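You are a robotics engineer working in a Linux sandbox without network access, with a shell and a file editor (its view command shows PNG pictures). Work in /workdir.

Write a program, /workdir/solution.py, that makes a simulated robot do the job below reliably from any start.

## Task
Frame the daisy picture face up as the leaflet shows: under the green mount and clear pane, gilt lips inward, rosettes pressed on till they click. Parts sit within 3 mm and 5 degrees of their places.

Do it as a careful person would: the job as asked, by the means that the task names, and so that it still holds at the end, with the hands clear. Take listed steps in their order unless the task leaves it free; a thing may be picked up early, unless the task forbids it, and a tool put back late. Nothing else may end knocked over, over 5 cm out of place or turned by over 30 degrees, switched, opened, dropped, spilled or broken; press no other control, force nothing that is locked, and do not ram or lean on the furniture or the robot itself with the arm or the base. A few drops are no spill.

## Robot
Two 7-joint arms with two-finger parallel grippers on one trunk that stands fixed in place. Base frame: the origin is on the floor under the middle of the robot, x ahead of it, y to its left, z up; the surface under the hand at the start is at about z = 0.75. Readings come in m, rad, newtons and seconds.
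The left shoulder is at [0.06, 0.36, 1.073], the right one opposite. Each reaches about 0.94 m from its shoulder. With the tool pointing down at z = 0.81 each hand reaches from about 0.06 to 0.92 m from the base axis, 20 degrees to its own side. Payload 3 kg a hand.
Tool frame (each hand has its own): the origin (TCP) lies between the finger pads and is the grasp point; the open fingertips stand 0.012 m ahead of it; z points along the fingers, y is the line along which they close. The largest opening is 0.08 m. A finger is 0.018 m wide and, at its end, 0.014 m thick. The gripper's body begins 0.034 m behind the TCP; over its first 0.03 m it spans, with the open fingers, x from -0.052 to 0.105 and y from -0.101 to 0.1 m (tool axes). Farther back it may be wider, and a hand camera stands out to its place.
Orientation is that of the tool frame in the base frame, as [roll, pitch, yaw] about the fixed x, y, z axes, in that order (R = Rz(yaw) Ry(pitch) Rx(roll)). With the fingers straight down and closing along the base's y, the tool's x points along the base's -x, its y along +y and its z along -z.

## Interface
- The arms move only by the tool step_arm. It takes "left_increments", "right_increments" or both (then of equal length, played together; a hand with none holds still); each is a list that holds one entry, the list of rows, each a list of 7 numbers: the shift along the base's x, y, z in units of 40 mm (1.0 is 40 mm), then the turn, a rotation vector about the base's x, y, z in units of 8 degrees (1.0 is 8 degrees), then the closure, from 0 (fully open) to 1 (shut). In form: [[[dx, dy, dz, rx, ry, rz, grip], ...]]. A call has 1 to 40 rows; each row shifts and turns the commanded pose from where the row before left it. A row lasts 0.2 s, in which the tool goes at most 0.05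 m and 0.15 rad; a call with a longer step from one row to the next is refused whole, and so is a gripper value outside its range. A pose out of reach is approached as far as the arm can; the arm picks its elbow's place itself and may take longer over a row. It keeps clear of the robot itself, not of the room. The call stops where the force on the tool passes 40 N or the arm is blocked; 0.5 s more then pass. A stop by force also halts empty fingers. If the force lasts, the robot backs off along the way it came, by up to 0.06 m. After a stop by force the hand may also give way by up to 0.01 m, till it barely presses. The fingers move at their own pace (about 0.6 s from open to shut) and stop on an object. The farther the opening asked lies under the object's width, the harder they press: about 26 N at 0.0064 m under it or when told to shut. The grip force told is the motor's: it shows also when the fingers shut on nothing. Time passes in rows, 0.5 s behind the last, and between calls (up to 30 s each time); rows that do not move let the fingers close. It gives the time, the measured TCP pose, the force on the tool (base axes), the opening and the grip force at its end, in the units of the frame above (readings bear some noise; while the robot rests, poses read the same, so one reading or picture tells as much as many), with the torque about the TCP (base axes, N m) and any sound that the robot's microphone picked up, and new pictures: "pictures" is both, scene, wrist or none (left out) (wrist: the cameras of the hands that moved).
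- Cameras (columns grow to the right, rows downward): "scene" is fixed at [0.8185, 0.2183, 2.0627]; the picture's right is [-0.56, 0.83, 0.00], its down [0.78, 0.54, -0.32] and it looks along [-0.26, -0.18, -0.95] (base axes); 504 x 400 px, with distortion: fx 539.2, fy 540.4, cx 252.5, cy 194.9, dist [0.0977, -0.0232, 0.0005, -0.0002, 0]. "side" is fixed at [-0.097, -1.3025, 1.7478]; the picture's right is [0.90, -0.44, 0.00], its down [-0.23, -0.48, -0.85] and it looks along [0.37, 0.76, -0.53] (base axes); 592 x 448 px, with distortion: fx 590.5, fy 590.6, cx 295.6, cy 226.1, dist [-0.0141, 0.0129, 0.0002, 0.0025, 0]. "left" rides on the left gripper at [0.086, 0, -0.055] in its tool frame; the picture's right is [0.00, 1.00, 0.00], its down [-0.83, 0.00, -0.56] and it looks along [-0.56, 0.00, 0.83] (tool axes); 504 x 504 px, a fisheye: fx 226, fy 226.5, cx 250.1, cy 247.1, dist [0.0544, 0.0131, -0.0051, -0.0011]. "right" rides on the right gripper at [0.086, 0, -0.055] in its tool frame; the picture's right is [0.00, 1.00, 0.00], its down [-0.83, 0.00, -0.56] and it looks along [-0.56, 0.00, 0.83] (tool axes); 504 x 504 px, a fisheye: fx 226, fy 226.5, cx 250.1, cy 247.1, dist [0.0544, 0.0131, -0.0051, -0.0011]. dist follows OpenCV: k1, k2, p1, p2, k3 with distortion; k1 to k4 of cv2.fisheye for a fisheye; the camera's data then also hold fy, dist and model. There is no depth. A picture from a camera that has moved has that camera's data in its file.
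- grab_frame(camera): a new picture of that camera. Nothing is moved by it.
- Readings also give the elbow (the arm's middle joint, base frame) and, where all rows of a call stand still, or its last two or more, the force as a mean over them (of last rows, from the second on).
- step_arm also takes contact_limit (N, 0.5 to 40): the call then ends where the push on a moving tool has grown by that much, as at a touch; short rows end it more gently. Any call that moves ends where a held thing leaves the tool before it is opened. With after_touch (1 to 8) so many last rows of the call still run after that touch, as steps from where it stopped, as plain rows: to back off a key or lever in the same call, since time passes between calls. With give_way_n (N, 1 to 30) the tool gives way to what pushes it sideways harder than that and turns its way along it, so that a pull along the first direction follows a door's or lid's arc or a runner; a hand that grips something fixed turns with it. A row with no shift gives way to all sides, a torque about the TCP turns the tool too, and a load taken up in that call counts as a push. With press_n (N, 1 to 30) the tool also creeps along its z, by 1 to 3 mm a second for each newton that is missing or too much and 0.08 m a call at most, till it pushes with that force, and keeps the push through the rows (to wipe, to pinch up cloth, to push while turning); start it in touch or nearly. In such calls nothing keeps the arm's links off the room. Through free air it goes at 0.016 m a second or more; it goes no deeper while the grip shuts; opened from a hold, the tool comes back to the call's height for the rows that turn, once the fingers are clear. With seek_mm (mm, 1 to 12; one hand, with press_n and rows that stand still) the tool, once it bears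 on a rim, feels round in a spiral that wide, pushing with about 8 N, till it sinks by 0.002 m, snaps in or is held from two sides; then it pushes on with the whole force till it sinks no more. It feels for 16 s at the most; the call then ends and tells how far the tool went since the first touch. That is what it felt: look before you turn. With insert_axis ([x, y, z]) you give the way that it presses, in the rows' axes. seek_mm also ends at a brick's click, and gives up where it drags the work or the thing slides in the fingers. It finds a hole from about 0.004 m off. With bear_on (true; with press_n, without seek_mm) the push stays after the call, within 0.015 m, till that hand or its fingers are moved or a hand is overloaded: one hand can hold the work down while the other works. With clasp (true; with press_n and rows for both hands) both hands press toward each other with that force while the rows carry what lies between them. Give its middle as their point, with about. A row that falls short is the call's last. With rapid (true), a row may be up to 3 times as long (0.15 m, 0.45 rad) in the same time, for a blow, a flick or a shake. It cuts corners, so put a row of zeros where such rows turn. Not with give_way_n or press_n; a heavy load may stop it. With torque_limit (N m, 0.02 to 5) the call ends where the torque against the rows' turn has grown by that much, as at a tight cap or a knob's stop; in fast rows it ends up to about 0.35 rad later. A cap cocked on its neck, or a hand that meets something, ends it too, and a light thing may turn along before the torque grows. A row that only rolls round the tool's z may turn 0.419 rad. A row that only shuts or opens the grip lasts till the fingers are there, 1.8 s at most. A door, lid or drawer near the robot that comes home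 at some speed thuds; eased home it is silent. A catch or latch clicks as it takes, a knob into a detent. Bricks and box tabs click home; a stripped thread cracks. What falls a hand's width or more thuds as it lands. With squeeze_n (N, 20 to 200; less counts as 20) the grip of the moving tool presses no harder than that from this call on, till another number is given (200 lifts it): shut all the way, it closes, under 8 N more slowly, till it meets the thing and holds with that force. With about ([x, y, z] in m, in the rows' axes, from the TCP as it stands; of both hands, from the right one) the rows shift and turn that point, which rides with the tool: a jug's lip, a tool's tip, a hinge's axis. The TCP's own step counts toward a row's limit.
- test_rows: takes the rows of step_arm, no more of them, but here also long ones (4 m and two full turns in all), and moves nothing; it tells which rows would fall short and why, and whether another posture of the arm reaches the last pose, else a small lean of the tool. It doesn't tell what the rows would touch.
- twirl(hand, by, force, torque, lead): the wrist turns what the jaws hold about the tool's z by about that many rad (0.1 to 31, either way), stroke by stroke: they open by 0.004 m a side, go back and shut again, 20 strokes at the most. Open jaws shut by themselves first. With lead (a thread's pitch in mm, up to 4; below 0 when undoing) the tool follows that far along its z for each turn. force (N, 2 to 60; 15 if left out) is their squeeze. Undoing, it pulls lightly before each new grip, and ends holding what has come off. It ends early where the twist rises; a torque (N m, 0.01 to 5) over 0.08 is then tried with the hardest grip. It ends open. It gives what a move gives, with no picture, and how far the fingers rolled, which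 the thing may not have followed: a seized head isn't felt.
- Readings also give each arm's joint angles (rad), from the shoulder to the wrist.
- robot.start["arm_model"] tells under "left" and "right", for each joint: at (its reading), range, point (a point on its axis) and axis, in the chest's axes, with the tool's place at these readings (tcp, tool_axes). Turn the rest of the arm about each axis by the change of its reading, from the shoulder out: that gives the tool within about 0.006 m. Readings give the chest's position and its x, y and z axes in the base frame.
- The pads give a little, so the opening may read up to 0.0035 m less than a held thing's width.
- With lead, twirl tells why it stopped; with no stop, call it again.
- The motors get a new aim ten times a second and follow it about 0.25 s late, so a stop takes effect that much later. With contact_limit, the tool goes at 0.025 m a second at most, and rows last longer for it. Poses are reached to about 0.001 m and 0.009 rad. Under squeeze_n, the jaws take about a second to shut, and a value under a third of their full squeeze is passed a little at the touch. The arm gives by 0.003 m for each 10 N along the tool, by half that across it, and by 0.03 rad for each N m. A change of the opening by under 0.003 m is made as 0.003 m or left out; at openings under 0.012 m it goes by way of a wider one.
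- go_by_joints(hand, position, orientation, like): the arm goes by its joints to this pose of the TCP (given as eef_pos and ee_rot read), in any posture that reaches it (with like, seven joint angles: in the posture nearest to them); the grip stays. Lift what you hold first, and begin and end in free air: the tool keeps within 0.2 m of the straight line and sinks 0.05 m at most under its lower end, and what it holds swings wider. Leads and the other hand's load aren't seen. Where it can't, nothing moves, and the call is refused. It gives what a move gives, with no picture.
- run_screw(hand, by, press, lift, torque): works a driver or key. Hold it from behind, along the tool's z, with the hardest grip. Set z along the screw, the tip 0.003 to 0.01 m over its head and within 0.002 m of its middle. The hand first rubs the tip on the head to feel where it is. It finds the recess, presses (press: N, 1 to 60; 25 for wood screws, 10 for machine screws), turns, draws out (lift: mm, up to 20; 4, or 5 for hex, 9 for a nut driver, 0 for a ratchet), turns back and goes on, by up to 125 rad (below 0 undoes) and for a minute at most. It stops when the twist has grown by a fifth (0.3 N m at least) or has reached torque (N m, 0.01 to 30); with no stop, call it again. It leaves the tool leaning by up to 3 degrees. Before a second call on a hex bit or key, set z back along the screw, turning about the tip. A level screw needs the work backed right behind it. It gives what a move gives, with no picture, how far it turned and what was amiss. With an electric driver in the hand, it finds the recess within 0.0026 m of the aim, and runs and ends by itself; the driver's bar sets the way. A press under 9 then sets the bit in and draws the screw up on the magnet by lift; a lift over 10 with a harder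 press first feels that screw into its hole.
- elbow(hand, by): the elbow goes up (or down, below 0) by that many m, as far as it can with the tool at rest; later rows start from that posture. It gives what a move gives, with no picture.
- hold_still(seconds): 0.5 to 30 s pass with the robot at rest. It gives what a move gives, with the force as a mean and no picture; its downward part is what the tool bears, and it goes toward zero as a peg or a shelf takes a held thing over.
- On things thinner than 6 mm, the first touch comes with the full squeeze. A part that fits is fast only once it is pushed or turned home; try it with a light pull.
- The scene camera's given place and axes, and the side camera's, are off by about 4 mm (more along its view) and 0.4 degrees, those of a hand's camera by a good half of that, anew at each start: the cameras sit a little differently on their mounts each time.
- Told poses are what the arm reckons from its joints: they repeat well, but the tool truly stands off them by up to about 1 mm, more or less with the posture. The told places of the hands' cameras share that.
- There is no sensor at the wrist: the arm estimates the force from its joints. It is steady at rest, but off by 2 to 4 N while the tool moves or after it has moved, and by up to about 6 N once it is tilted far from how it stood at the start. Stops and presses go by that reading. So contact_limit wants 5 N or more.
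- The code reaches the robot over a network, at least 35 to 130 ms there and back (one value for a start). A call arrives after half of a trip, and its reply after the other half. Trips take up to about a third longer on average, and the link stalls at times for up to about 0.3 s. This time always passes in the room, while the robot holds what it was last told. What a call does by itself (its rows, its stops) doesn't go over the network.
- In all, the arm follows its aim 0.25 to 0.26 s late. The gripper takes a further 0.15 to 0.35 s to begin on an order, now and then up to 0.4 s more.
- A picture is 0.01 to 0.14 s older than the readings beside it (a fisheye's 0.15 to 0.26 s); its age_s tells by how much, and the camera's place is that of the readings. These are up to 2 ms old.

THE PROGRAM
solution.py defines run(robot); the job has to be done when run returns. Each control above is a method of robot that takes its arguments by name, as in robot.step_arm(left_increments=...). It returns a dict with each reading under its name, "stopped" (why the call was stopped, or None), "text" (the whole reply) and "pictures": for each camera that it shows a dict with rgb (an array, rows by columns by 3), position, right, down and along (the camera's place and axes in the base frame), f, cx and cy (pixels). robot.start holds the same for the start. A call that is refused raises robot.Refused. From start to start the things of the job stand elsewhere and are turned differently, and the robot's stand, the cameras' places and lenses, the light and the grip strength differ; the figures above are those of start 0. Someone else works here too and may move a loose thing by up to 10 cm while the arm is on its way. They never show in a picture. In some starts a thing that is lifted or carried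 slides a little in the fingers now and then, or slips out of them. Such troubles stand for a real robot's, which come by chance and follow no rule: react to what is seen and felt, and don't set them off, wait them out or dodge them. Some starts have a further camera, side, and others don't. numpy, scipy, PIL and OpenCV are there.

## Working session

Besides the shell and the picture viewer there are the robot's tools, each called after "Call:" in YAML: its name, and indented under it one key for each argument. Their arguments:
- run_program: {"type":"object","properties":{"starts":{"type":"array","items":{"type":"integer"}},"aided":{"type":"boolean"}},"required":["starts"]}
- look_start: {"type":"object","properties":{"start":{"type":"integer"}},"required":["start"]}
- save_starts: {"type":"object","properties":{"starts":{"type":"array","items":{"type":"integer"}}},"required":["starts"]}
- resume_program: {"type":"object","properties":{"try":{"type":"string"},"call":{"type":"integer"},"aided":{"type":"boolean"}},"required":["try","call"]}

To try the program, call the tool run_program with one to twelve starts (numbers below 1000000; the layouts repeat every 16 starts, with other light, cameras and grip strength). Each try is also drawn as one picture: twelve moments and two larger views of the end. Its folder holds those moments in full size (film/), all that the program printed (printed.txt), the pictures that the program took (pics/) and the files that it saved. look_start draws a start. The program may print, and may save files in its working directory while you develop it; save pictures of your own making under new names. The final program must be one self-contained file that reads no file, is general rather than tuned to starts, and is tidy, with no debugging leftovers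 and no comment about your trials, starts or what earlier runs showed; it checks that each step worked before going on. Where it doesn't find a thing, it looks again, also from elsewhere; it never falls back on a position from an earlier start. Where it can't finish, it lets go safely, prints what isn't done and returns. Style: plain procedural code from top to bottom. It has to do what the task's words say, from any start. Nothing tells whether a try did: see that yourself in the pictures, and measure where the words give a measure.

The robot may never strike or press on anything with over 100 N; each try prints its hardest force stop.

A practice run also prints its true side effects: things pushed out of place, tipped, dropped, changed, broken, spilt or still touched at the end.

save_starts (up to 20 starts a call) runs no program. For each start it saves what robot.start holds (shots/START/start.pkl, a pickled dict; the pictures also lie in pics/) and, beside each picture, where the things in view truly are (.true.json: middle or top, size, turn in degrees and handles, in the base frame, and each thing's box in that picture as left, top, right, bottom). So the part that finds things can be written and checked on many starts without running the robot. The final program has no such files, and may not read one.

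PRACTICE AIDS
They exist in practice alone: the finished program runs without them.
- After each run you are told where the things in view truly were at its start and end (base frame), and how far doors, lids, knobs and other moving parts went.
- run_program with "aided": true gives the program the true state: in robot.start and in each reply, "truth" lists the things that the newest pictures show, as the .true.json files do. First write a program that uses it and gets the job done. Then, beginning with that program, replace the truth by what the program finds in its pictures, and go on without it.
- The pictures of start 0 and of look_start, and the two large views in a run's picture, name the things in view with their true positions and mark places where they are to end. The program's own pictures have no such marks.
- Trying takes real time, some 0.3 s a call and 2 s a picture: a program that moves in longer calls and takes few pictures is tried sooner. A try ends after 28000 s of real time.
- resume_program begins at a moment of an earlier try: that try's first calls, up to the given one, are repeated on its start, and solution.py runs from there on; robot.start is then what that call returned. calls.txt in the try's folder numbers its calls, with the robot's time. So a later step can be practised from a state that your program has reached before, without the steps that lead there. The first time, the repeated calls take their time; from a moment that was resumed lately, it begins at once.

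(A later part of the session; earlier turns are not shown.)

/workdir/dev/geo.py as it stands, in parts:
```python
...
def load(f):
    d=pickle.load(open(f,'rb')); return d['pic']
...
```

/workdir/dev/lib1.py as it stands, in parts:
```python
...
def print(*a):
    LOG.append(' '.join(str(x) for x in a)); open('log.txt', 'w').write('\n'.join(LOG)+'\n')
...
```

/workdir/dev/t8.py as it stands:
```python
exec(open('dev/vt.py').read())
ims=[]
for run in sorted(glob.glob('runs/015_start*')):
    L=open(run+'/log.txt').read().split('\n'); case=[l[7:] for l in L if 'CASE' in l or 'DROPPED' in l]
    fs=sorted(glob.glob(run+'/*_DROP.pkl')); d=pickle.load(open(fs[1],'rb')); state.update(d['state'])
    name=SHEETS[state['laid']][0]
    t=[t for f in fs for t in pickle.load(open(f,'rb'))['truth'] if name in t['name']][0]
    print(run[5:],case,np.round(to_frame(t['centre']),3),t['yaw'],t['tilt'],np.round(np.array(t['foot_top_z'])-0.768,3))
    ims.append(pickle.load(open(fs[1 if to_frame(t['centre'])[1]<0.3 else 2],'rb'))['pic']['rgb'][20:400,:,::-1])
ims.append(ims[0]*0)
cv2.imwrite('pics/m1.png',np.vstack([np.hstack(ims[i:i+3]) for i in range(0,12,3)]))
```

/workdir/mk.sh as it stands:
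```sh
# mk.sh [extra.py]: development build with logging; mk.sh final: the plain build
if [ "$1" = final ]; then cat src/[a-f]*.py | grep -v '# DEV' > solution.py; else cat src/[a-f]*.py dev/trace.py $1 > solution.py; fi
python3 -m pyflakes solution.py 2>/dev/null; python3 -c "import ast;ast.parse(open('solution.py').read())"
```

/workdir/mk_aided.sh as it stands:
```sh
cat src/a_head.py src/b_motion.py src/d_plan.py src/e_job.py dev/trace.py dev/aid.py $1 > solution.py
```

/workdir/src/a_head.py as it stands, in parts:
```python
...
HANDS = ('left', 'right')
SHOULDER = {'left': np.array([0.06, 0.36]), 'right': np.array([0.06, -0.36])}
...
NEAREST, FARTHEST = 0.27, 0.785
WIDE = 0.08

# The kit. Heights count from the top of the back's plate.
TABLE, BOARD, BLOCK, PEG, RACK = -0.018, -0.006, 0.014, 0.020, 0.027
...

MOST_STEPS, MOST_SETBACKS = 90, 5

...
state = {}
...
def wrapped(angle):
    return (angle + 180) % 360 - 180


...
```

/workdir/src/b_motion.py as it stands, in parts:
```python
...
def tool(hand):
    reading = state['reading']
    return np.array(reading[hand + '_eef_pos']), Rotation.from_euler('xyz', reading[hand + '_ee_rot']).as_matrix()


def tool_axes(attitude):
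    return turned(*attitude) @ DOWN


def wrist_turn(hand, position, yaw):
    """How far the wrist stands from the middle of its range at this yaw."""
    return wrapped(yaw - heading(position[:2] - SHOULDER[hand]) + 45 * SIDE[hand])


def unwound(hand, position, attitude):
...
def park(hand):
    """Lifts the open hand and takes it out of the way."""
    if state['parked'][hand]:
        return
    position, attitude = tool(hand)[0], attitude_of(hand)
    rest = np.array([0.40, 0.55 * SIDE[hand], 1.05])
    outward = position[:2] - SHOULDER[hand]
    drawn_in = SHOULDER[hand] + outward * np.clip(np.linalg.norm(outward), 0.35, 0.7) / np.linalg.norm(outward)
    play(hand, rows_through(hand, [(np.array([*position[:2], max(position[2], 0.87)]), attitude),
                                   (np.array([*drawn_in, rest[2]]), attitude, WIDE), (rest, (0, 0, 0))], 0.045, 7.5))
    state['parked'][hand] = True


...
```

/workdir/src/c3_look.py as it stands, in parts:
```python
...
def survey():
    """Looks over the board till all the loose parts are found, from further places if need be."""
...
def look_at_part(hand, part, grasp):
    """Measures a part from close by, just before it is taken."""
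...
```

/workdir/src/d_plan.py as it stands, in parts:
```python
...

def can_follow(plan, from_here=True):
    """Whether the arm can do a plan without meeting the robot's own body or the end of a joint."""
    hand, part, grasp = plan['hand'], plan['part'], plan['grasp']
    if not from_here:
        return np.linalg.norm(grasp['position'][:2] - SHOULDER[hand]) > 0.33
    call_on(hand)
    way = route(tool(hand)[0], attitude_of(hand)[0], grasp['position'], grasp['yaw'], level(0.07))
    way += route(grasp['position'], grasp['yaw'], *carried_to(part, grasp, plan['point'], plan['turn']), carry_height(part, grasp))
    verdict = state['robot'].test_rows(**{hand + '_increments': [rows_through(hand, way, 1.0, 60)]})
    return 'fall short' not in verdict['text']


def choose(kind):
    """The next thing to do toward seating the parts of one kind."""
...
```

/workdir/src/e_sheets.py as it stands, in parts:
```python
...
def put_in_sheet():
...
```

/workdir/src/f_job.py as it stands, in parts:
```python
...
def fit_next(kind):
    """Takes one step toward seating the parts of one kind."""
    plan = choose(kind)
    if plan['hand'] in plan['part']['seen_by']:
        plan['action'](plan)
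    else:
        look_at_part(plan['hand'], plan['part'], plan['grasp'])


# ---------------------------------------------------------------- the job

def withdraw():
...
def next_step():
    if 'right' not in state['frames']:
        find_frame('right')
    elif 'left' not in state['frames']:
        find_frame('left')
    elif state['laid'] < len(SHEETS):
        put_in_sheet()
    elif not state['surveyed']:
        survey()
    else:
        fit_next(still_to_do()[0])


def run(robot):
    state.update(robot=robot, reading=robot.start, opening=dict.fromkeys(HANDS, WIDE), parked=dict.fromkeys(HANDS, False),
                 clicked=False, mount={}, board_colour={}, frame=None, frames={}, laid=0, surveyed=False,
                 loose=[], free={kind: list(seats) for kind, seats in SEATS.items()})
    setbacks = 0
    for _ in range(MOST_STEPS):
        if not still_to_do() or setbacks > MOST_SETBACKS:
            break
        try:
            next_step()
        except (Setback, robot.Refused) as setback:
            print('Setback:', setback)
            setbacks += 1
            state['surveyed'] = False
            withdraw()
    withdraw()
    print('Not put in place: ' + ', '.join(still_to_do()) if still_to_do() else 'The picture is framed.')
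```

```bash
cd /workdir && tail -60 runs/016_start106/log.txt | cut -c1-260; echo; grep -B12 -A14 RAISE runs/016_start101/log.txt | cut -c1-200; echo;  grep -B3 -A10 RAISE runs/016_start107/log.txt | cut -c1-200
```

```text
 461.7   held [0.9, 0.4, 8.3] vs plan [0.9, 0.4, 0.5] [ 0.2 -0.2 -0. ]
 466.8    free lower_rail [0.0, -0.0, -0.6] [0.2, -0.8, -1.2]
 472.2    free lower_rail [-0.2, -0.3, -0.2] [-0.1, -0.4, -1.5]
 482.9   felt 0.7
 498.8 close right short rail [-167.3, -233.3, 1.0] yaw -104 lean 0 sh 0.93
 498.8 PLAN put_on right short rail (0, 0.089, 0.007, 180) [0.0, 0.0, 7.5] 76 -76
 503.0    free pick_up [-0.8, 0.2, 0.1] [-1.5, 0.5, 0.0]
 506.3    free pick_up [0.5, 0.4, 0.6] [-2.7, -1.3, 0.6]
 514.5   follow True [0.4, 0.3, 0.7] 0.50 249
 514.5   held [0.8, 0.2, 9.1] vs plan [0.8, 0.2, 1.0] [ 1.799e+02  1.000e-01 -0.000e+00]
 518.0    free lower_rail [0.5, 0.9, 0.2] [-1.6, -0.2, -1.0]
 523.5    free lower_rail [-0.1, 0.4, -1.3] [-1.0, -0.5, -0.9]
 534.6   felt -0.7
 542.5 close right rosette [-134.1, 32.5, -0.0] yaw 0 lean 0 sh 1.00
 542.5 PLAN put_on right rosette (-0.07, 0.09, 0.021, 0) [0.0, 0.0, 8.5] 45 0
 547.0    free pick_up [0.6, -0.0, 0.3] [-1.0, 0.1, -0.6]
 550.3    free pick_up [-0.1, 0.3, 0.2] [-1.8, -2.2, -1.4]
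 555.5   follow True [0.2, 0.2, -0.7] 0.60 219
 555.5   held [0.0, 0.5, 8.8] vs plan [0.0, 0.5, 0.1] [-0. -0. -0.]
 561.1    touch press_rosette [0.2, 0.4, 7.2] [-2.5, -1.8, 1.4]
 563.8    TEXT press_rosette ['the right tool went since the first touch: [-0.0004, -0.0012, -0.0053]', 'heard: snap', 'stopped in row 5 (right hand): it sank and bears again, or is held from two sides; the commanded pose is now t']
 575.4   felt -0.7
 594.5 close left rosette [-134.3, -29.1, 0.0] yaw 0 lean 0 sh 0.98
 594.5 PLAN put_on left rosette (-0.07, -0.09, 0.021, 0) [0.0, 0.0, 8.5] 136 0
 598.9    free pick_up [-0.0, 0.8, -0.2] [1.5, -0.6, 0.2]
 602.2    free pick_up [-0.1, -0.1, 0.4] [2.4, 0.1, -2.3]
 607.8   follow True [-0.8, 1.1, 0.4] 0.35 360
 607.8   held [0.1, 0.1, 9.0] vs plan [0.1, 0.1, 0.1] [ 0. -0.  0.]
 614.9    TEXT press_rosette ['heard: snap']
 614.9    touch press_rosette [0.2, 0.6, 0.9] [1.4, -1.3, -1.1]
 626.4   felt -0.4
 642.9 close right rosette [-139.8, -143.9, -0.0] yaw 0 lean 0 sh 0.98
 655.7    TEXT travel ['left hand out of reach, approached as far as the arm can: row 2 (row 2: joint 1, 7 at its end (1 is at the sho']
 655.7 RAISE move Setback('the left hand did not reach its place')
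 688.3 survey 
         rosette [-139.4, -144.3, -0.0] yaw -0 lean 0 sh 1.00 
         rosette [3.2, 368.0, -12.0] yaw 0 lean 0 sh 1.00
 703.7    TEXT travel ['left hand out of reach, approached as far as the arm can: row 2 (row 2: joint 1, 7 at its end (1 is at the sho']
 703.7 RAISE move Setback('the left hand did not reach its place')
 735.8 survey 
         rosette [-139.4, -144.4, -0.0] yaw 0 lean 0 sh 1.00 
         rosette [2.9, 367.9, -12.0] yaw -0 lean 0 sh 1.00
 751.4    TEXT travel ['left hand out of reach, approached as far as the arm can: row 2 (row 2: joint 1, 7 at its end (1 is at the sho']
 751.4 RAISE move Setback('the left hand did not reach its place')
 782.1 survey 
         rosette [3.4, 368.1, -12.0] yaw -0 lean 0 sh 1.00 
         rosette [-139.3, -144.3, -0.0] yaw -0 lean 0 sh 1.00
 797.4    TEXT travel ['left hand out of reach, approached as far as the arm can: row 2 (row 2: joint 1, 7 at its end (1 is at the sho']
 797.4 RAISE move Setback('the left hand did not reach its place')
 830.6 survey 
         rosette [3.3, 368.0, -12.0] yaw 0 lean 0 sh 1.00 
         rosette [-139.2, -144.3, -0.0] yaw -0 lean 0 sh 1.00
 846.9    TEXT travel ['left hand out of reach, approached as far as the arm can: row 2 (row 2: joint 1, 7 at its end (1 is at the sho']
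 846.9 RAISE move Setback('the left hand did not reach its place')
 880.0 survey 
         rosette [3.2, 367.9, -12.0] yaw 0 lean 0 sh 1.00 
         rosette [-139.3, -144.2, -0.0] yaw 0 lean 0 sh 1.00
 895.5    TEXT travel ['left hand out of reach, approached as far as the arm can: row 2 (row 2: joint 1, 7 at its end (1 is at the sho']
 895.5 RAISE move Setback('the left hand did not reach its place')
 900.3 END ['rosette', 'rosette']

 267.8   felt -0.3
 275.7   felt -0.3
 279.8   follow True [-0.1, -0.1, 0.0] -0.08 139
 307.2 survey 
         long rail [68.1, -209.2, 1.0] yaw 76 lean 0 sh 0.98 
         long rail [3.2, -307.3, 1.0] yaw 97 lean 0 sh 0.88 
         short rail [-128.7, -279.3, 1.0] yaw 64 lean 0 sh 0.99 
         short rail [-56.7, -314.2, 1.0] yaw -80 lean 0 sh 0.99 
         rosette [-175.6, -120.3, -4.1] yaw -101 lean 42 sh 0.98 
         rosette [-67.8, -170.3, -0.0] yaw 0 lean 0 sh 0.97 
         rosette [22.7, 359.2, -12.0] yaw 0 lean 0 sh 0.96 
         rosette [-112.8, -112.2, -0.0] yaw 0 lean 0 sh 0.95
 320.1 RAISE look_at_part Setback('the long rail is not where it was seen')
 352.7 survey 
         long rail [68.1, -209.1, 1.0] yaw 76 lean 0 sh 0.99 
         long rail [17.0, -259.0, 1.0] yaw 92 lean 0 sh 0.92 
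         short rail [-56.7, -314.3, 1.0] yaw -80 lean 0 sh 1.00 
         short rail [-128.8, -279.3, 1.0] yaw 64 lean 0 sh 0.99 
         rosette [-67.9, -170.2, -0.0] yaw 0 lean 0 sh 0.97 
         rosette [-113.0, -112.1, -0.0] yaw -0 lean 0 sh 0.96 
         rosette [22.8, 359.4, -12.0] yaw 0 lean 0 sh 0.96 
         rosette [-175.7, -120.3, -4.2] yaw -102 lean 42 sh 0.95
 365.3 close right long rail [17.0, -258.8, 1.0] yaw 92 lean 0 sh 0.99
 365.3 PLAN put_on right long rail (0.069, 0, 0.007, 90) [-1.1, 40.3, 7.5] 92 -2
 369.9    free pick_up [0.0, 0.3, -0.3] [0.0, -0.9, 1.2]
 373.3    free pick_up [-0.6, 0.3, -0.2] [1.0, -0.2, 0.5]
 381.0   follow True [-0.2, -0.4, -0.0] -0.05 35

 397.7    free lower_rail [0.3, -0.2, -0.7] [-0.3, -0.4, 0.4]
 402.2    free lower_rail [-0.2, 0.1, 0.1] [-0.7, -0.5, 0.5]
 413.3   felt -0.5
 429.1 RAISE look_at_part Setback('the short rail is not where it was seen')
 462.3 survey 
         short rail [-127.6, -247.8, 1.0] yaw 57 lean 0 sh 1.00 
         short rail [-8.2, -263.3, 1.0] yaw 93 lean 0 sh 0.96 
         rosette [51.6, 165.4, -0.0] yaw 0 lean 0 sh 1.00 
         rosette [-149.5, -143.8, -0.0] yaw -0 lean 0 sh 1.00 
         rosette [-169.2, -1.5, -0.0] yaw -0 lean 0 sh 1.00 
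         rosette [-128.6, 69.2, -0.0] yaw 0 lean 0 sh 0.98
 474.2 close right short rail [-7.9, -262.9, 1.0] yaw 93 lean 0 sh 0.94
 474.2 PLAN put_on right short rail (0, -0.089, 0.007, 0) [0.0, 0.0, 7.5] 93 -93
 478.5    free pick_up [-0.2, 0.8, 0.3] [-0.2, -0.4, 0.7]
```

View /workdir/runs/016_start106/film.png

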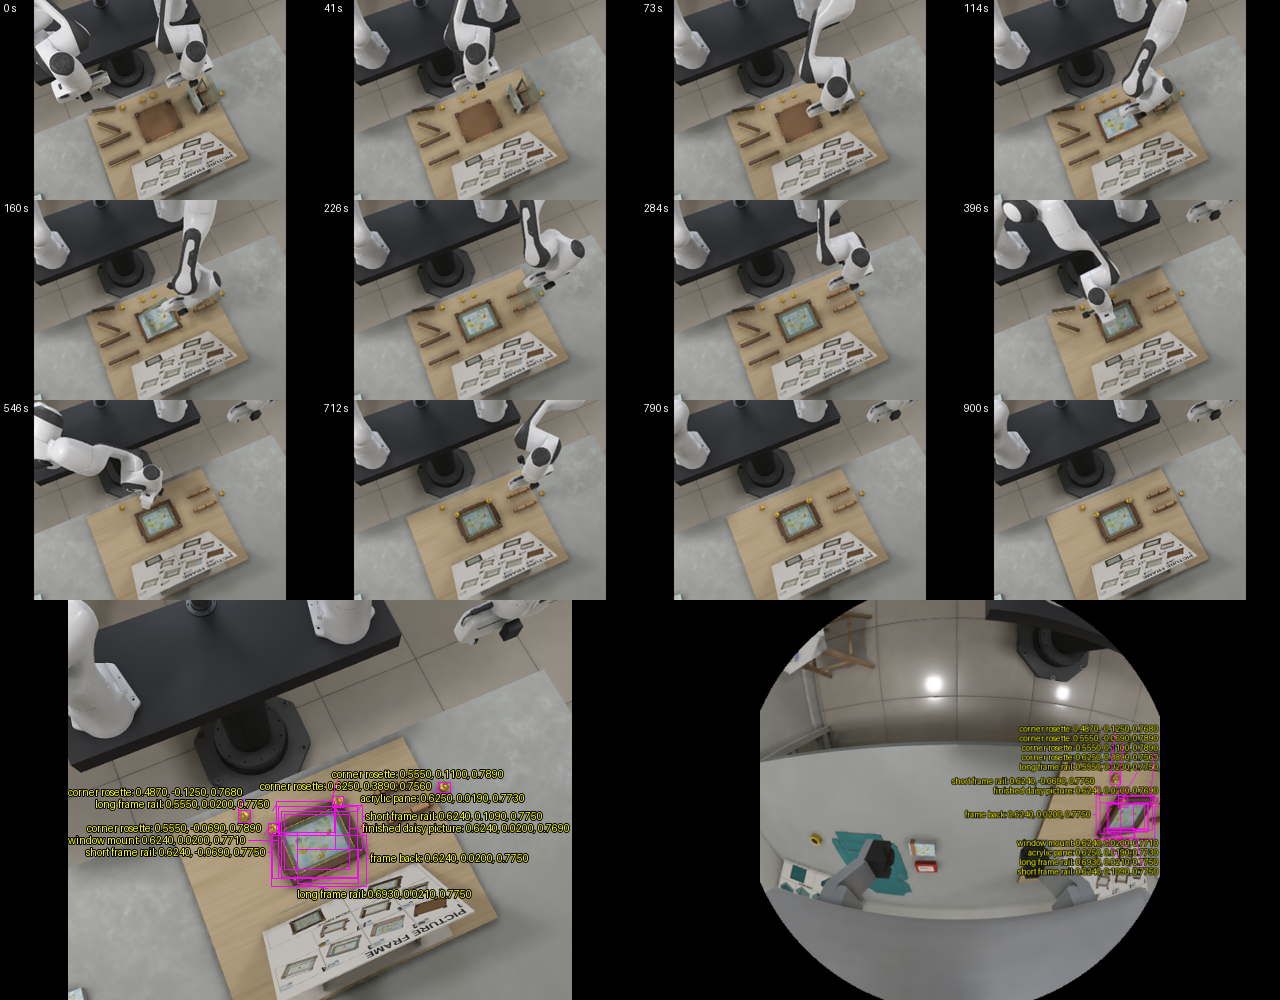

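```bash
cd /workdir && grep -n -i "reach\|short" runs/016_start106/calls.txt | head; sed -n 335,362p runs/016_start106/calls.txt | cut -c1-220; ls runs/016_start106 | tail -40 | tr '\n' ' '; python3 - <<'E'
import pickle
d=pickle.load(open('/workdir/start0/pics/000_left.json')) if 0 else None
s=pickle.load(open('/workdir/shots/0/start.pkl','rb'))
for h in ('left','right'):
    m=s['arm_model'][h]
    print(h, m.keys() if isinstance(m,dict) else type(m))
    print(m)
E
```

```text
335 574.2 s step_arm
336 575.4 s step_arm
337 580.6 s step_arm
338 580.6 s test_rows
339 582.4 s step_arm
340 590.9 s step_arm
341 592.0 s hold_still
342 592.0 s grab_frame
343 593.4 s step_arm
344 594.5 s hold_still
345 594.5 s grab_frame
346 594.8 s test_rows
347 596.0 s step_arm
348 597.6 s step_arm
349 598.9 s step_arm
350 599.7 s step_arm
351 600.5 s step_arm
352 602.2 s step_arm
353 603.4 s step_arm
354 605.0 s step_arm
355 606.7 s step_arm
356 607.8 s hold_still
357 607.9 s grab_frame
358 609.3 s step_arm
359 610.1 s step_arm
360 610.9 s step_arm
361 614.9 s step_arm
362 616.4 s step_arm
042_look_at_part.pkl 043_look_at_part.pkl 044_look_at_part.pkl 045_survey.pkl 046_survey.pkl 047_survey.pkl 048_survey.pkl 049_survey.pkl 050_look_at_part.pkl 051_survey.pkl 052_survey.pkl 053_survey.pkl 054_survey.pkl 055_survey.pkl 056_look_at_part.pkl 057_survey.pkl 058_survey.pkl 059_survey.pkl 060_survey.pkl 061_survey.pkl 062_look_at_part.pkl 063_survey.pkl 064_survey.pkl 065_survey.pkl 066_survey.pkl 067_survey.pkl 068_look_at_part.pkl 069_survey.pkl 070_survey.pkl 071_survey.pkl 072_survey.pkl 073_survey.pkl 074_look_at_part.pkl calls.txt film film.png log.txt pics printed.txt solution.py left dict_keys(['at', 'range', 'point', 'axis', 'slides', 'tcp', 'tool_axes'])
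{'at': [0.15708, 0.03176, 0.10228, 2.06211, -0.00454, 1.04964, 0.2604], 'range': [[-2.86234, 2.86234], [-1.72788, 1.72788], [-2.86234, 2.86234], [0.10472, 3.03687], [-2.86234, 2.86234], [-0.57596, 3.12414], [-3.64774, 2.07694]], 'point': [[0.06, 0.36, 0.0], [0.06, 0.36, 0.0], [0.0699, 0.3584, 0.3158], [0.1496, 0.3373, 0.3132], [0.5109, 0.2411, 0.1929], [0.5109, 0.2411, 0.1929], [0.5957, 0.2184, 0.0858]], 'axis': [[0.0, 0.0, -1.0], [0.1564, 0.9877, 0.0], [-0.0314, 0.005, -0.9995], [0.2563, 0.9666, -0.0032], [-0.837, 0.2236, 0.4994], [0.2585, 0.966, 0.0007], [0.0016, -0.0011, 1.0]], 'slides': [False, False, False, False, False, False, False], 'tcp': [0.5956, 0.2186, -0.0142], 'tool_axes': [[-1.0, 0.001, 0.0016], [0.001, 1.0, 0.0011], [-0.0016, 0.0011, -1.0]]}
right dict_keys(['at', 'range', 'point', 'axis', 'slides', 'tcp', 'tool_axes'])
{'at': [0.16877, -0.22777, 0.12322, 2.41239, 0.03456, 0.95696, 0.2693], 'range': [[-2.86234, 2.86234], [-1.72788, 1.72788], [-2.86234, 2.86234], [0.10472, 3.03687], [-2.86234, 2.86234], [-0.57596, 3.12414], [-3.64774, 2.07694]], 'point': [[0.06, -0.36, 0.0], [0.06, -0.36, 0.0], [-0.0103, -0.372, 0.3078], [0.0666, -0.3486, 0.3263], [0.414, -0.2498, 0.172], [0.414, -0.2498, 0.172], [0.4987, -0.2264, 0.0649]], 'axis': [[0.0, 0.0, 1.0], [-0.168, 0.9858, 0.0], [-0.2225, -0.0379, 0.9742], [-0.2848, 0.9582, -0.0277], [0.7872, 0.2172, -0.5771], [-0.2657, 0.9641, 0.0004], [-0.0015, 0.0001, -1.0]], 'slides': [False, False, False, False, False, False, False], 'tcp': [0.4985, -0.2264, -0.0351], 'tool_axes': [[-1.0, 0.0004, 0.0015], [0.0004, 1.0, 0.0001], [-0.0015, 0.0001, -1.0]]}
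```

```bash
cd /workdir && python3 - <<'E'
import pickle,glob,numpy as np
for f in sorted(glob.glob('runs/016_start106/0[3-5]*.pkl'))[6:24]:
    d=pickle.load(open(f,'rb')); h=d['hand']; r=d['reading']
    print(f[-24:],h,r['clock'],np.round(r[h+'_eef_pos'],3),np.round(np.degrees(r[h+'_ee_rot'][2])),r[h+'_joint angles'] if h+'_joint angles' in r else [k for k in r][:30], r['left_joint angles'] if h=='right' else '')
E
```

```text
106/036_look_at_part.pkl right 540.0 [0.526 0.016 0.867] -134.0 [0.037, 0.55, 0.663, 2.016, -0.501, 0.74, 0.215] [0.553, -0.813, -0.953, 2.546, -0.677, 1.23, 0.045]
106/037_look_at_part.pkl right 542.5 [0.491 0.052 0.827] -134.0 [0.159, 0.623, 0.611, 2.014, -0.567, 0.675, 0.344] [0.553, -0.813, -0.953, 2.546, -0.677, 1.23, 0.045]
106/038_look_at_held.pkl right 555.5 [0.553 0.109 0.823] -135.0 [0.271, 0.829, 0.572, 1.649, -0.569, 0.831, 0.293] [0.553, -0.812, -0.953, 2.546, -0.677, 1.23, 0.045]
106/039_look_at_part.pkl left 592.0 [0.526 0.023 0.866] -44.0 [2.611, -1.005, -1.871, 2.04, -1.148, 1.087, -2.599] 
106/040_look_at_part.pkl left 594.5 [ 0.491 -0.012  0.827] -44.0 [2.724, -1.047, -1.943, 2.049, -1.216, 1.038, -2.482] 
106/041_look_at_held.pkl left 607.8 [ 0.556 -0.071  0.822] -44.0 [2.855, -1.447, -1.761, 1.688, -1.468, 1.363, -2.538] 
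106/042_look_at_part.pkl right 640.4 [ 0.45  -0.091  0.867] -135.0 [0.028, 0.185, 0.552, 2.487, -0.201, 0.501, -0.044] [0.829, -1.173, -1.086, 2.508, -0.96, 1.513, 0.279]
106/043_look_at_part.pkl right 642.9 [ 0.487 -0.126  0.827] -135.0 [-0.023, 0.332, 0.478, 2.428, -0.354, 0.445, -0.038] [0.829, -1.173, -1.086, 2.508, -0.958, 1.513, 0.279]
106/044_look_at_part.pkl left 654.6 [ 0.46  -0.083  0.868] -150.0 [2.859, -1.087, -1.85, 1.953, -1.197, 1.157, 2.054] 
_start106/045_survey.pkl left 666.0 [0.582 0.292 0.938] -180.0 [1.892, -1.211, -1.536, 2.178, -1.246, 1.401, 0.913] 
_start106/046_survey.pkl left 670.5 [0.584 0.07  0.939] 121.0 [2.457, -1.274, -1.58, 1.922, -1.295, 1.459, 0.183] 
_start106/047_survey.pkl right 680.2 [ 0.584 -0.081  0.938] -180.0 [-0.119, 0.361, 0.637, 2.035, -0.291, 0.827, 0.682] [0.974, -1.443, -1.089, 2.484, -1.108, 1.752, 0.384]
_start106/048_survey.pkl right 683.6 [ 0.588 -0.3    0.938] -179.0 [-0.421, 0.162, 0.536, 2.264, -0.124, 0.747, 0.188] [0.972, -1.443, -1.089, 2.484, -1.108, 1.752, 0.384]
_start106/049_survey.pkl right 688.3 [ 0.626 -0.18   0.938] -89.0 [-0.414, 0.401, 0.759, 2.026, -0.365, 0.848, -1.028] [0.972, -1.442, -1.089, 2.484, -1.107, 1.751, 0.384]
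106/050_look_at_part.pkl left 702.6 [ 0.461 -0.082  0.868] -149.0 [2.859, -1.087, -1.85, 1.95, -1.187, 1.164, 2.054] 
_start106/051_survey.pkl left 712.7 [0.583 0.291 0.939] -180.0 [1.892, -1.187, -1.543, 2.178, -1.234, 1.377, 0.904] 
_start106/052_survey.pkl left 717.0 [0.584 0.072 0.938] 121.0 [2.459, -1.253, -1.592, 1.92, -1.278, 1.447, 0.178] 
_start106/053_survey.pkl right 727.2 [ 0.586 -0.08   0.938] -180.0 [-0.398, 0.496, 0.951, 2.005, -0.518, 0.901, 0.826] [0.963, -1.417, -1.091, 2.485, -1.093, 1.728, 0.38]
```

```bash
cd /workdir && python3 - <<'E'
import pickle,glob,numpy as np
for run in sorted(glob.glob('runs/016_start*')):
    J={'left':[], 'right':[]}
    for f in sorted(glob.glob(run+'/*.pkl')):
        d=pickle.load(open(f,'rb')); h=d['hand']; r=d['reading']
        J[h].append(r[h+'_joint angles'])
    for h in J:
        a=np.array(J[h]); print(run[-8:],h,'j1',' '.join('%.1f'%x for x in a[:,0]),'| j7 %.1f..%.1f'%(a[:,6].min(),a[:,6].max()))
E
cat > dev/x3.py <<'E'
def run(robot):
    r = robot.start
    def show(tag, r): print(tag, r['clock'], r['left_joint angles'], r['left_elbow'], r['left_eef_pos'], [l for l in r['text'].split('\n') if not l.startswith(('left_', 'right_', 'chest', 'clock'))])
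    show('start', r)
    r = robot.elbow(hand='left', by=0.3); show('elbow', r)
    r = robot.go_by_joints(hand='left', position=r['left_eef_pos'], orientation=r['left_ee_rot'], like=[0, 0, 0, 2.3, 0, 1.0, -0.5]); show('joints', r)
E
sh mk.sh dev/x3.py; grep -n "grab_frame" runs/016_start106/calls.txt | sed -n 42,46p
```

```text
start100 left j1 0.3 0.5 0.4 0.1 0.1 0.6 0.4 0.8 0.6 1.0 0.9 0.9 1.6 1.5 | j7 -2.5..1.1
start100 right j1 0.3 0.3 0.1 -0.2 -0.9 -1.0 -1.1 -1.4 -1.6 -1.8 -2.2 -2.3 -1.7 -2.0 -1.9 -2.0 -1.9 -2.0 -1.7 -1.8 -1.8 -1.9 -1.8 -1.8 -1.5 -1.4 -1.7 -1.9 -1.7 -1.7 -1.9 -1.2 -1.2 -1.8 | j7 -3.6..0.9
start101 left j1 0.3 0.5 0.4 0.1 0.2 0.6 0.3 0.7 0.5 0.8 0.6 0.7 0.5 0.6 0.8 0.8 0.8 0.2 0.2 0.5 0.2 0.4 | j7 -1.7..1.4
start101 right j1 0.2 0.2 0.0 -0.3 -0.8 -0.8 -0.9 -1.6 -1.9 -2.0 -2.4 -2.4 -1.9 -2.1 -2.3 -2.3 -2.3 -2.1 -2.1 -2.3 -2.4 -2.3 -1.8 -2.2 -2.2 -2.2 -1.4 -1.9 -2.0 -1.6 -1.9 -2.1 -1.3 -1.5 -1.6 | j7 -3.2..0.9
start102 left j1 0.2 0.2 0.0 -0.3 -0.6 0.3 0.1 0.6 0.4 1.0 0.8 1.1 1.2 1.3 1.2 1.2 1.5 1.5 1.0 0.8 0.7 1.0 | j7 -1.7..1.2
start102 right j1 0.4 0.6 0.4 0.1 -0.4 -0.4 -0.4 -1.3 -1.0 -0.8 -0.7 -0.5 0.1 -0.6 -0.5 0.0 -0.6 -0.5 0.1 0.8 0.8 1.0 1.3 1.4 1.2 | j7 -3.3..1.1
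start103 left j1 0.3 0.5 0.3 -0.0 -0.2 0.6 0.4 1.0 0.9 1.5 1.3 2.6 1.0 1.1 0.9 1.0 1.1 0.7 0.6 0.7 0.8 1.1 1.2 1.1 1.6 1.5 1.3 2.7 2.6 | j7 -3.1..1.2
start103 right j1 0.2 0.3 0.1 -0.2 -0.7 -0.7 -0.7 -0.9 -1.1 -0.9 -0.9 -0.7 -0.1 -0.2 -0.3 -1.4 0.1 0.1 -0.6 -0.7 -0.4 0.3 0.4 0.6 | j7 -3.0..1.1
start104 left j1 0.2 0.3 0.2 -0.1 -0.0 0.4 0.2 0.6 0.3 0.7 0.5 0.7 1.0 1.0 0.9 1.1 1.1 0.9 1.3 1.3 1.5 1.5 1.5 1.2 1.4 1.3 1.9 1.7 1.1 | j7 -3.5..1.0
start104 right j1 0.4 0.5 0.3 0.0 -0.4 -0.4 -0.4 -0.4 -1.0 -0.8 -0.8 -0.7 -0.2 -1.3 -1.3 0.0 -0.4 -0.3 -0.1 | j7 -2.5..1.1
start105 left j1 0.5 0.7 0.5 0.2 0.1 0.8 0.6 1.1 1.0 1.6 2.5 1.9 1.6 1.4 1.4 1.6 1.6 1.4 1.1 1.2 1.1 1.2 1.2 1.1 | j7 -2.1..1.4
start105 right j1 0.2 0.2 0.1 -0.3 -0.8 -0.8 -0.8 -0.9 -1.2 -1.0 -1.9 -1.9 -1.9 -2.3 -2.4 -1.4 -0.8 -1.6 -1.5 -1.2 -2.0 -1.4 | j7 -3.4..1.0
start106 left j1 0.3 0.4 0.2 -0.1 -0.0 0.4 0.2 0.6 0.4 0.7 0.5 0.7 0.9 0.9 1.0 2.6 2.7 2.9 2.9 1.9 2.5 2.9 1.9 2.5 2.9 1.9 2.5 2.9 1.9 2.5 2.9 1.9 2.5 2.9 | j7 -2.6..2.1
start106 right j1 0.3 0.4 0.3 -0.0 -0.5 -0.5 -0.5 -1.7 -1.8 -2.1 -2.3 -2.2 -2.1 -2.2 -2.3 -1.8 -1.8 -1.8 -0.7 -0.6 0.4 0.0 0.2 0.3 0.0 -0.0 -0.1 -0.4 -0.4 -0.4 -1.0 -0.8 -1.9 -2.0 -2.2 -1.9 -2.0 -2.2 -1.9 -2.1 -2.2 | j7 -1.8..1.0
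start107 left j1 0.3 0.5 0.3 0.1 -0.0 0.7 0.5 1.1 0.9 1.5 1.5 1.8 1.2 1.2 1.0 1.2 1.3 1.2 2.7 2.7 2.8 1.2 1.2 0.8 | j7 -2.8..1.5
start107 right j1 0.2 0.3 0.1 -0.3 -0.7 -0.7 -0.7 -0.9 -1.1 -0.9 -1.0 -0.9 -0.3 -0.3 -0.3 -0.8 -0.7 -0.3 -0.7 -0.9 -0.6 -0.6 -0.6 0.1 0.2 0.1 1.4 2.2 2.1 1.9 2.4 2.0 1.6 | j7 -2.9..1.0
357:357 607.9 s grab_frame
376:376 640.5 s grab_frame
379:379 643.0 s grab_frame
385:385 654.7 s grab_frame
390:390 666.1 s grab_frame
```

Call:
resume_program:
  try: "runs/016_start106"
  call: 379

```text
start 106: the program ran to its end; ended at 646 s after 2 calls; force stops 0; side effects: none; picture: runs/017_start106/film.png
truly, at the start (base frame, m): frame back middle [0.625, 0.02, 0.775], turned -90.0 degrees; finished daisy picture middle [0.615, 0.218, 0.851], turned 90.0 degrees; window mount middle [0.615, 0.274, 0.851], turned -90.0 degrees; acrylic pane middle [0.615, 0.318, 0.851], turned 90.0 degrees; long frame rail middle [0.727, -0.206, 0.769], turned 89.0 degrees; long frame rail middle [0.625, -0.215, 0.769], turned -90.0 degrees; short frame rail middle [0.459, -0.215, 0.769], turned 76.0 degrees; short frame rail middle [0.554, -0.224, 0.769], turned 47.0 degrees; corner rosette middle [0.625, 0.389, 0.756], turned -14.0 degrees; corner rosette middle [0.491, 0.052, 0.768], turned -90.0 degrees; corner rosette middle [0.491, -0.011, 0.768], turned -90.0 degrees; corner rosette middle [0.487, -0.125, 0.768], turned -111.0 degrees; framing drawing board middle [0.715, 0.02, 0.773], turned -90.0 degrees; leaflet middle [0.872, 0.02, 0.895], turned -90.0 degrees
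truly, at the end (base frame, m): frame back middle [0.624, 0.02, 0.775], turned -90.0 degrees; finished daisy picture middle [0.624, 0.02, 0.769], turned -90.0 degrees; window mount middle [0.624, 0.02, 0.771], turned -90.0 degrees; acrylic pane middle [0.625, 0.019, 0.773], turned -90.0 degrees; long frame rail middle [0.555, 0.02, 0.775], turned 90.0 degrees; long frame rail middle [0.693, 0.021, 0.775], turned -90.0 degrees; short frame rail middle [0.624, 0.109, 0.775], turned 0.0 degrees; short frame rail middle [0.624, -0.069, 0.775], turned 180.0 degrees; corner rosette middle [0.625, 0.389, 0.756], turned -14.0 degrees; corner rosette middle [0.555, 0.11, 0.789], turned -90.0 degrees; corner rosette middle [0.555, -0.069, 0.789], turned -90.0 degrees; corner rosette middle [0.487, -0.125, 0.768], turned -111.0 degrees; framing drawing board middle [0.715, 0.02, 0.773], turned -90.0 degrees; leaflet middle [0.872, 0.02, 0.895], turned -90.0 degrees
start 643.0 [0.829, -1.173, -1.086, 2.508, -0.958, 1.513, 0.279] [-0.0731, 0.6129, 1.2311] [0.4017, 0.5485, 1.0495] ['taken']
elbow 645.0 [-0.033, -0.51, -0.452, 2.594, -0.251, 1.025, -0.302] [-0.031, 0.3928, 1.3849] [0.4018, 0.5487, 1.0488] ['left hand out of reach, approached as far as the arm can: row 1']
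joints 646.4 [-0.459, -0.461, -0.045, 2.601, -0.023, 0.998, -0.487] [-0.002, 0.334, 1.3929] [0.4016, 0.5484, 1.0486] []
```

```bash
cd /workdir && python3 - <<'E'
import re
def sub(f,a,b):
    s=open(f).read(); assert s.count(a)==1,(f,a,s.count(a)); open(f,'w').write(s.replace(a,b))
sub('src/a_head.py',"WIDE = 0.08\n","WIDE = 0.08\nUPRIGHT_ARM = [-0.5, -0.46, 0.0, 2.6, 0.0, 1.0, -0.5]\n")
sub('src/a_head.py',"MOST_STEPS, MOST_SETBACKS = 90, 5","MOST_STEPS, MOST_SETBACKS = 120, 12")
sub('src/b_motion.py','''    """Lifts the open hand and takes it out of the way."""''','''    """Lifts the open hand, takes it out of the way and sets the arm upright."""''')
sub('src/b_motion.py','''    state['parked'][hand] = True
''','''    reading = state['reading']
    if abs(reading[hand + '_joint angles'][2]) > 0.3:
        state['reading'] = state['robot'].go_by_joints(hand=hand, position=reading[hand + '_eef_pos'],
                                                       orientation=reading[hand + '_ee_rot'], like=UPRIGHT_ARM)
    state['parked'][hand] = True


def untwist():
    """Parks an arm whose shoulder has wound itself toward the end of its range."""
    for hand in HANDS:
        if abs(state['reading'][hand + '_joint angles'][0]) > 1.7:
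            park(hand)
''')
sub('src/d_plan.py','''    if not from_here:
        return np.linalg.norm(grasp['position'][:2] - SHOULDER[hand]) > 0.33
''','''    if not from_here:
        return np.linalg.norm(grasp['position'][:2] - SHOULDER[hand]) > 0.33
    if times_failed(hand, grasp) >= 2:
        return False
''')
sub('src/d_plan.py','''def can_follow(plan''','''def times_failed(hand, grasp):
    return sum(hand == other_hand and np.linalg.norm(grasp['position'] - other['position']) < 0.015
               and abs(wrapped(grasp['yaw'] - other['yaw'])) < 25 for other_hand, other in state['failed'])


def can_follow(plan''')
sub('src/f_job.py','''    plan = choose(kind)
    if plan['hand'] in plan['part']['seen_by']:
        plan['action'](plan)
    else:
        look_at_part(plan['hand'], plan['part'], plan['grasp'])
''','''    plan = choose(kind)
    state['failed'].append((plan['hand'], plan['grasp']))
    if plan['hand'] in plan['part']['seen_by']:
        plan['action'](plan)
        untwist()
    else:
        look_at_part(plan['hand'], plan['part'], plan['grasp'])
    state['failed'].pop()
''')
sub('src/f_job.py',"                 loose=[], free","                 loose=[], failed=[], free")
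sub('src/f_job.py',"        put_in_sheet()\n","        put_in_sheet()\n        untwist()\n")
sub('src/f_job.py',"        survey()\n","        survey()\n        untwist()\n")
E
sh mk.sh; python3 dev/t8.py | cut -c1-230
```

```text
015_start14 ['CASE [1.0, 6.0]', 'DROPPED at [-10.1, 248.5, 195.3] [ 0.  0. -4.]'] [-0.009  0.275  0.104] -90.0 65 [0.027 0.181]
015_start15 ['CASE [1.0, 15.0]', 'DROPPED at [-7.2, 168.6, 195.1] [  0.  -0. -22.]'] [0.013 0.195 0.019] -92.0 14 [-0.006  0.046]
015_start16 ['CASE [1.0, 9.0]', 'DROPPED at [-10.2, 248.8, 194.8] [  0.   0. -15.]'] [-0.011  0.253  0.089] -90.0 52 [0.024 0.157]
015_start17 ['CASE [2.0, 18.0]', 'DROPPED at [-5.6, 165.1, 195.0] [ -0.   0. -22.]'] [-0.006  0.191  0.027] -90.0 0 [0.027 0.029]
015_start19 ['CASE [2.0, 8.0]', 'DROPPED at [-10.6, 299.9, 194.7] [ -0.   0. -11.]'] [-0.011  0.384  0.006] -90.0 17 [-0.018  0.032]
015_start20 ['CASE [0.0, 6.0]', 'DROPPED at [-10.5, 200.5, 194.8] [-0. -0. -4.]'] [-0.01   0.227  0.103] -90.0 64 [0.027 0.18 ]
015_start21 ['CASE [2.0, 12.0]', 'DROPPED at [-9.5, 279.9, 195.6] [  0.   0. -22.]'] [-0.023  0.349  0.015] -78.0 20 [-0.018  0.049]
015_start23 ['CASE [0.0, 12.0]', 'DROPPED at [-8.5, 180.4, 195.8] [  0.  -0. -22.]'] [0.008 0.187 0.039] -99.0 32 [-0.006  0.085]
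015_start24 ['CASE [2.0, 6.0]', 'DROPPED at [-7.3, 300.0, 195.1] [ 0.  0. -3.]'] [-0.003  0.399 -0.011] -90.0 5 [-0.018 -0.002]
015_start27 ['CASE [0.0, 16.0]', 'DROPPED at [-4.4, 104.1, 194.6] [  0.  -0. -22.]'] [-0.01   0.133  0.023] -97.0 12 [0.    0.047]
015_start28 ['CASE [0.0, 8.0]', 'DROPPED at [-9.8, 199.7, 194.6] [ -0.  -0. -11.]'] [-0.01   0.181  0.038] -90.0 31 [-0.006  0.082]
```

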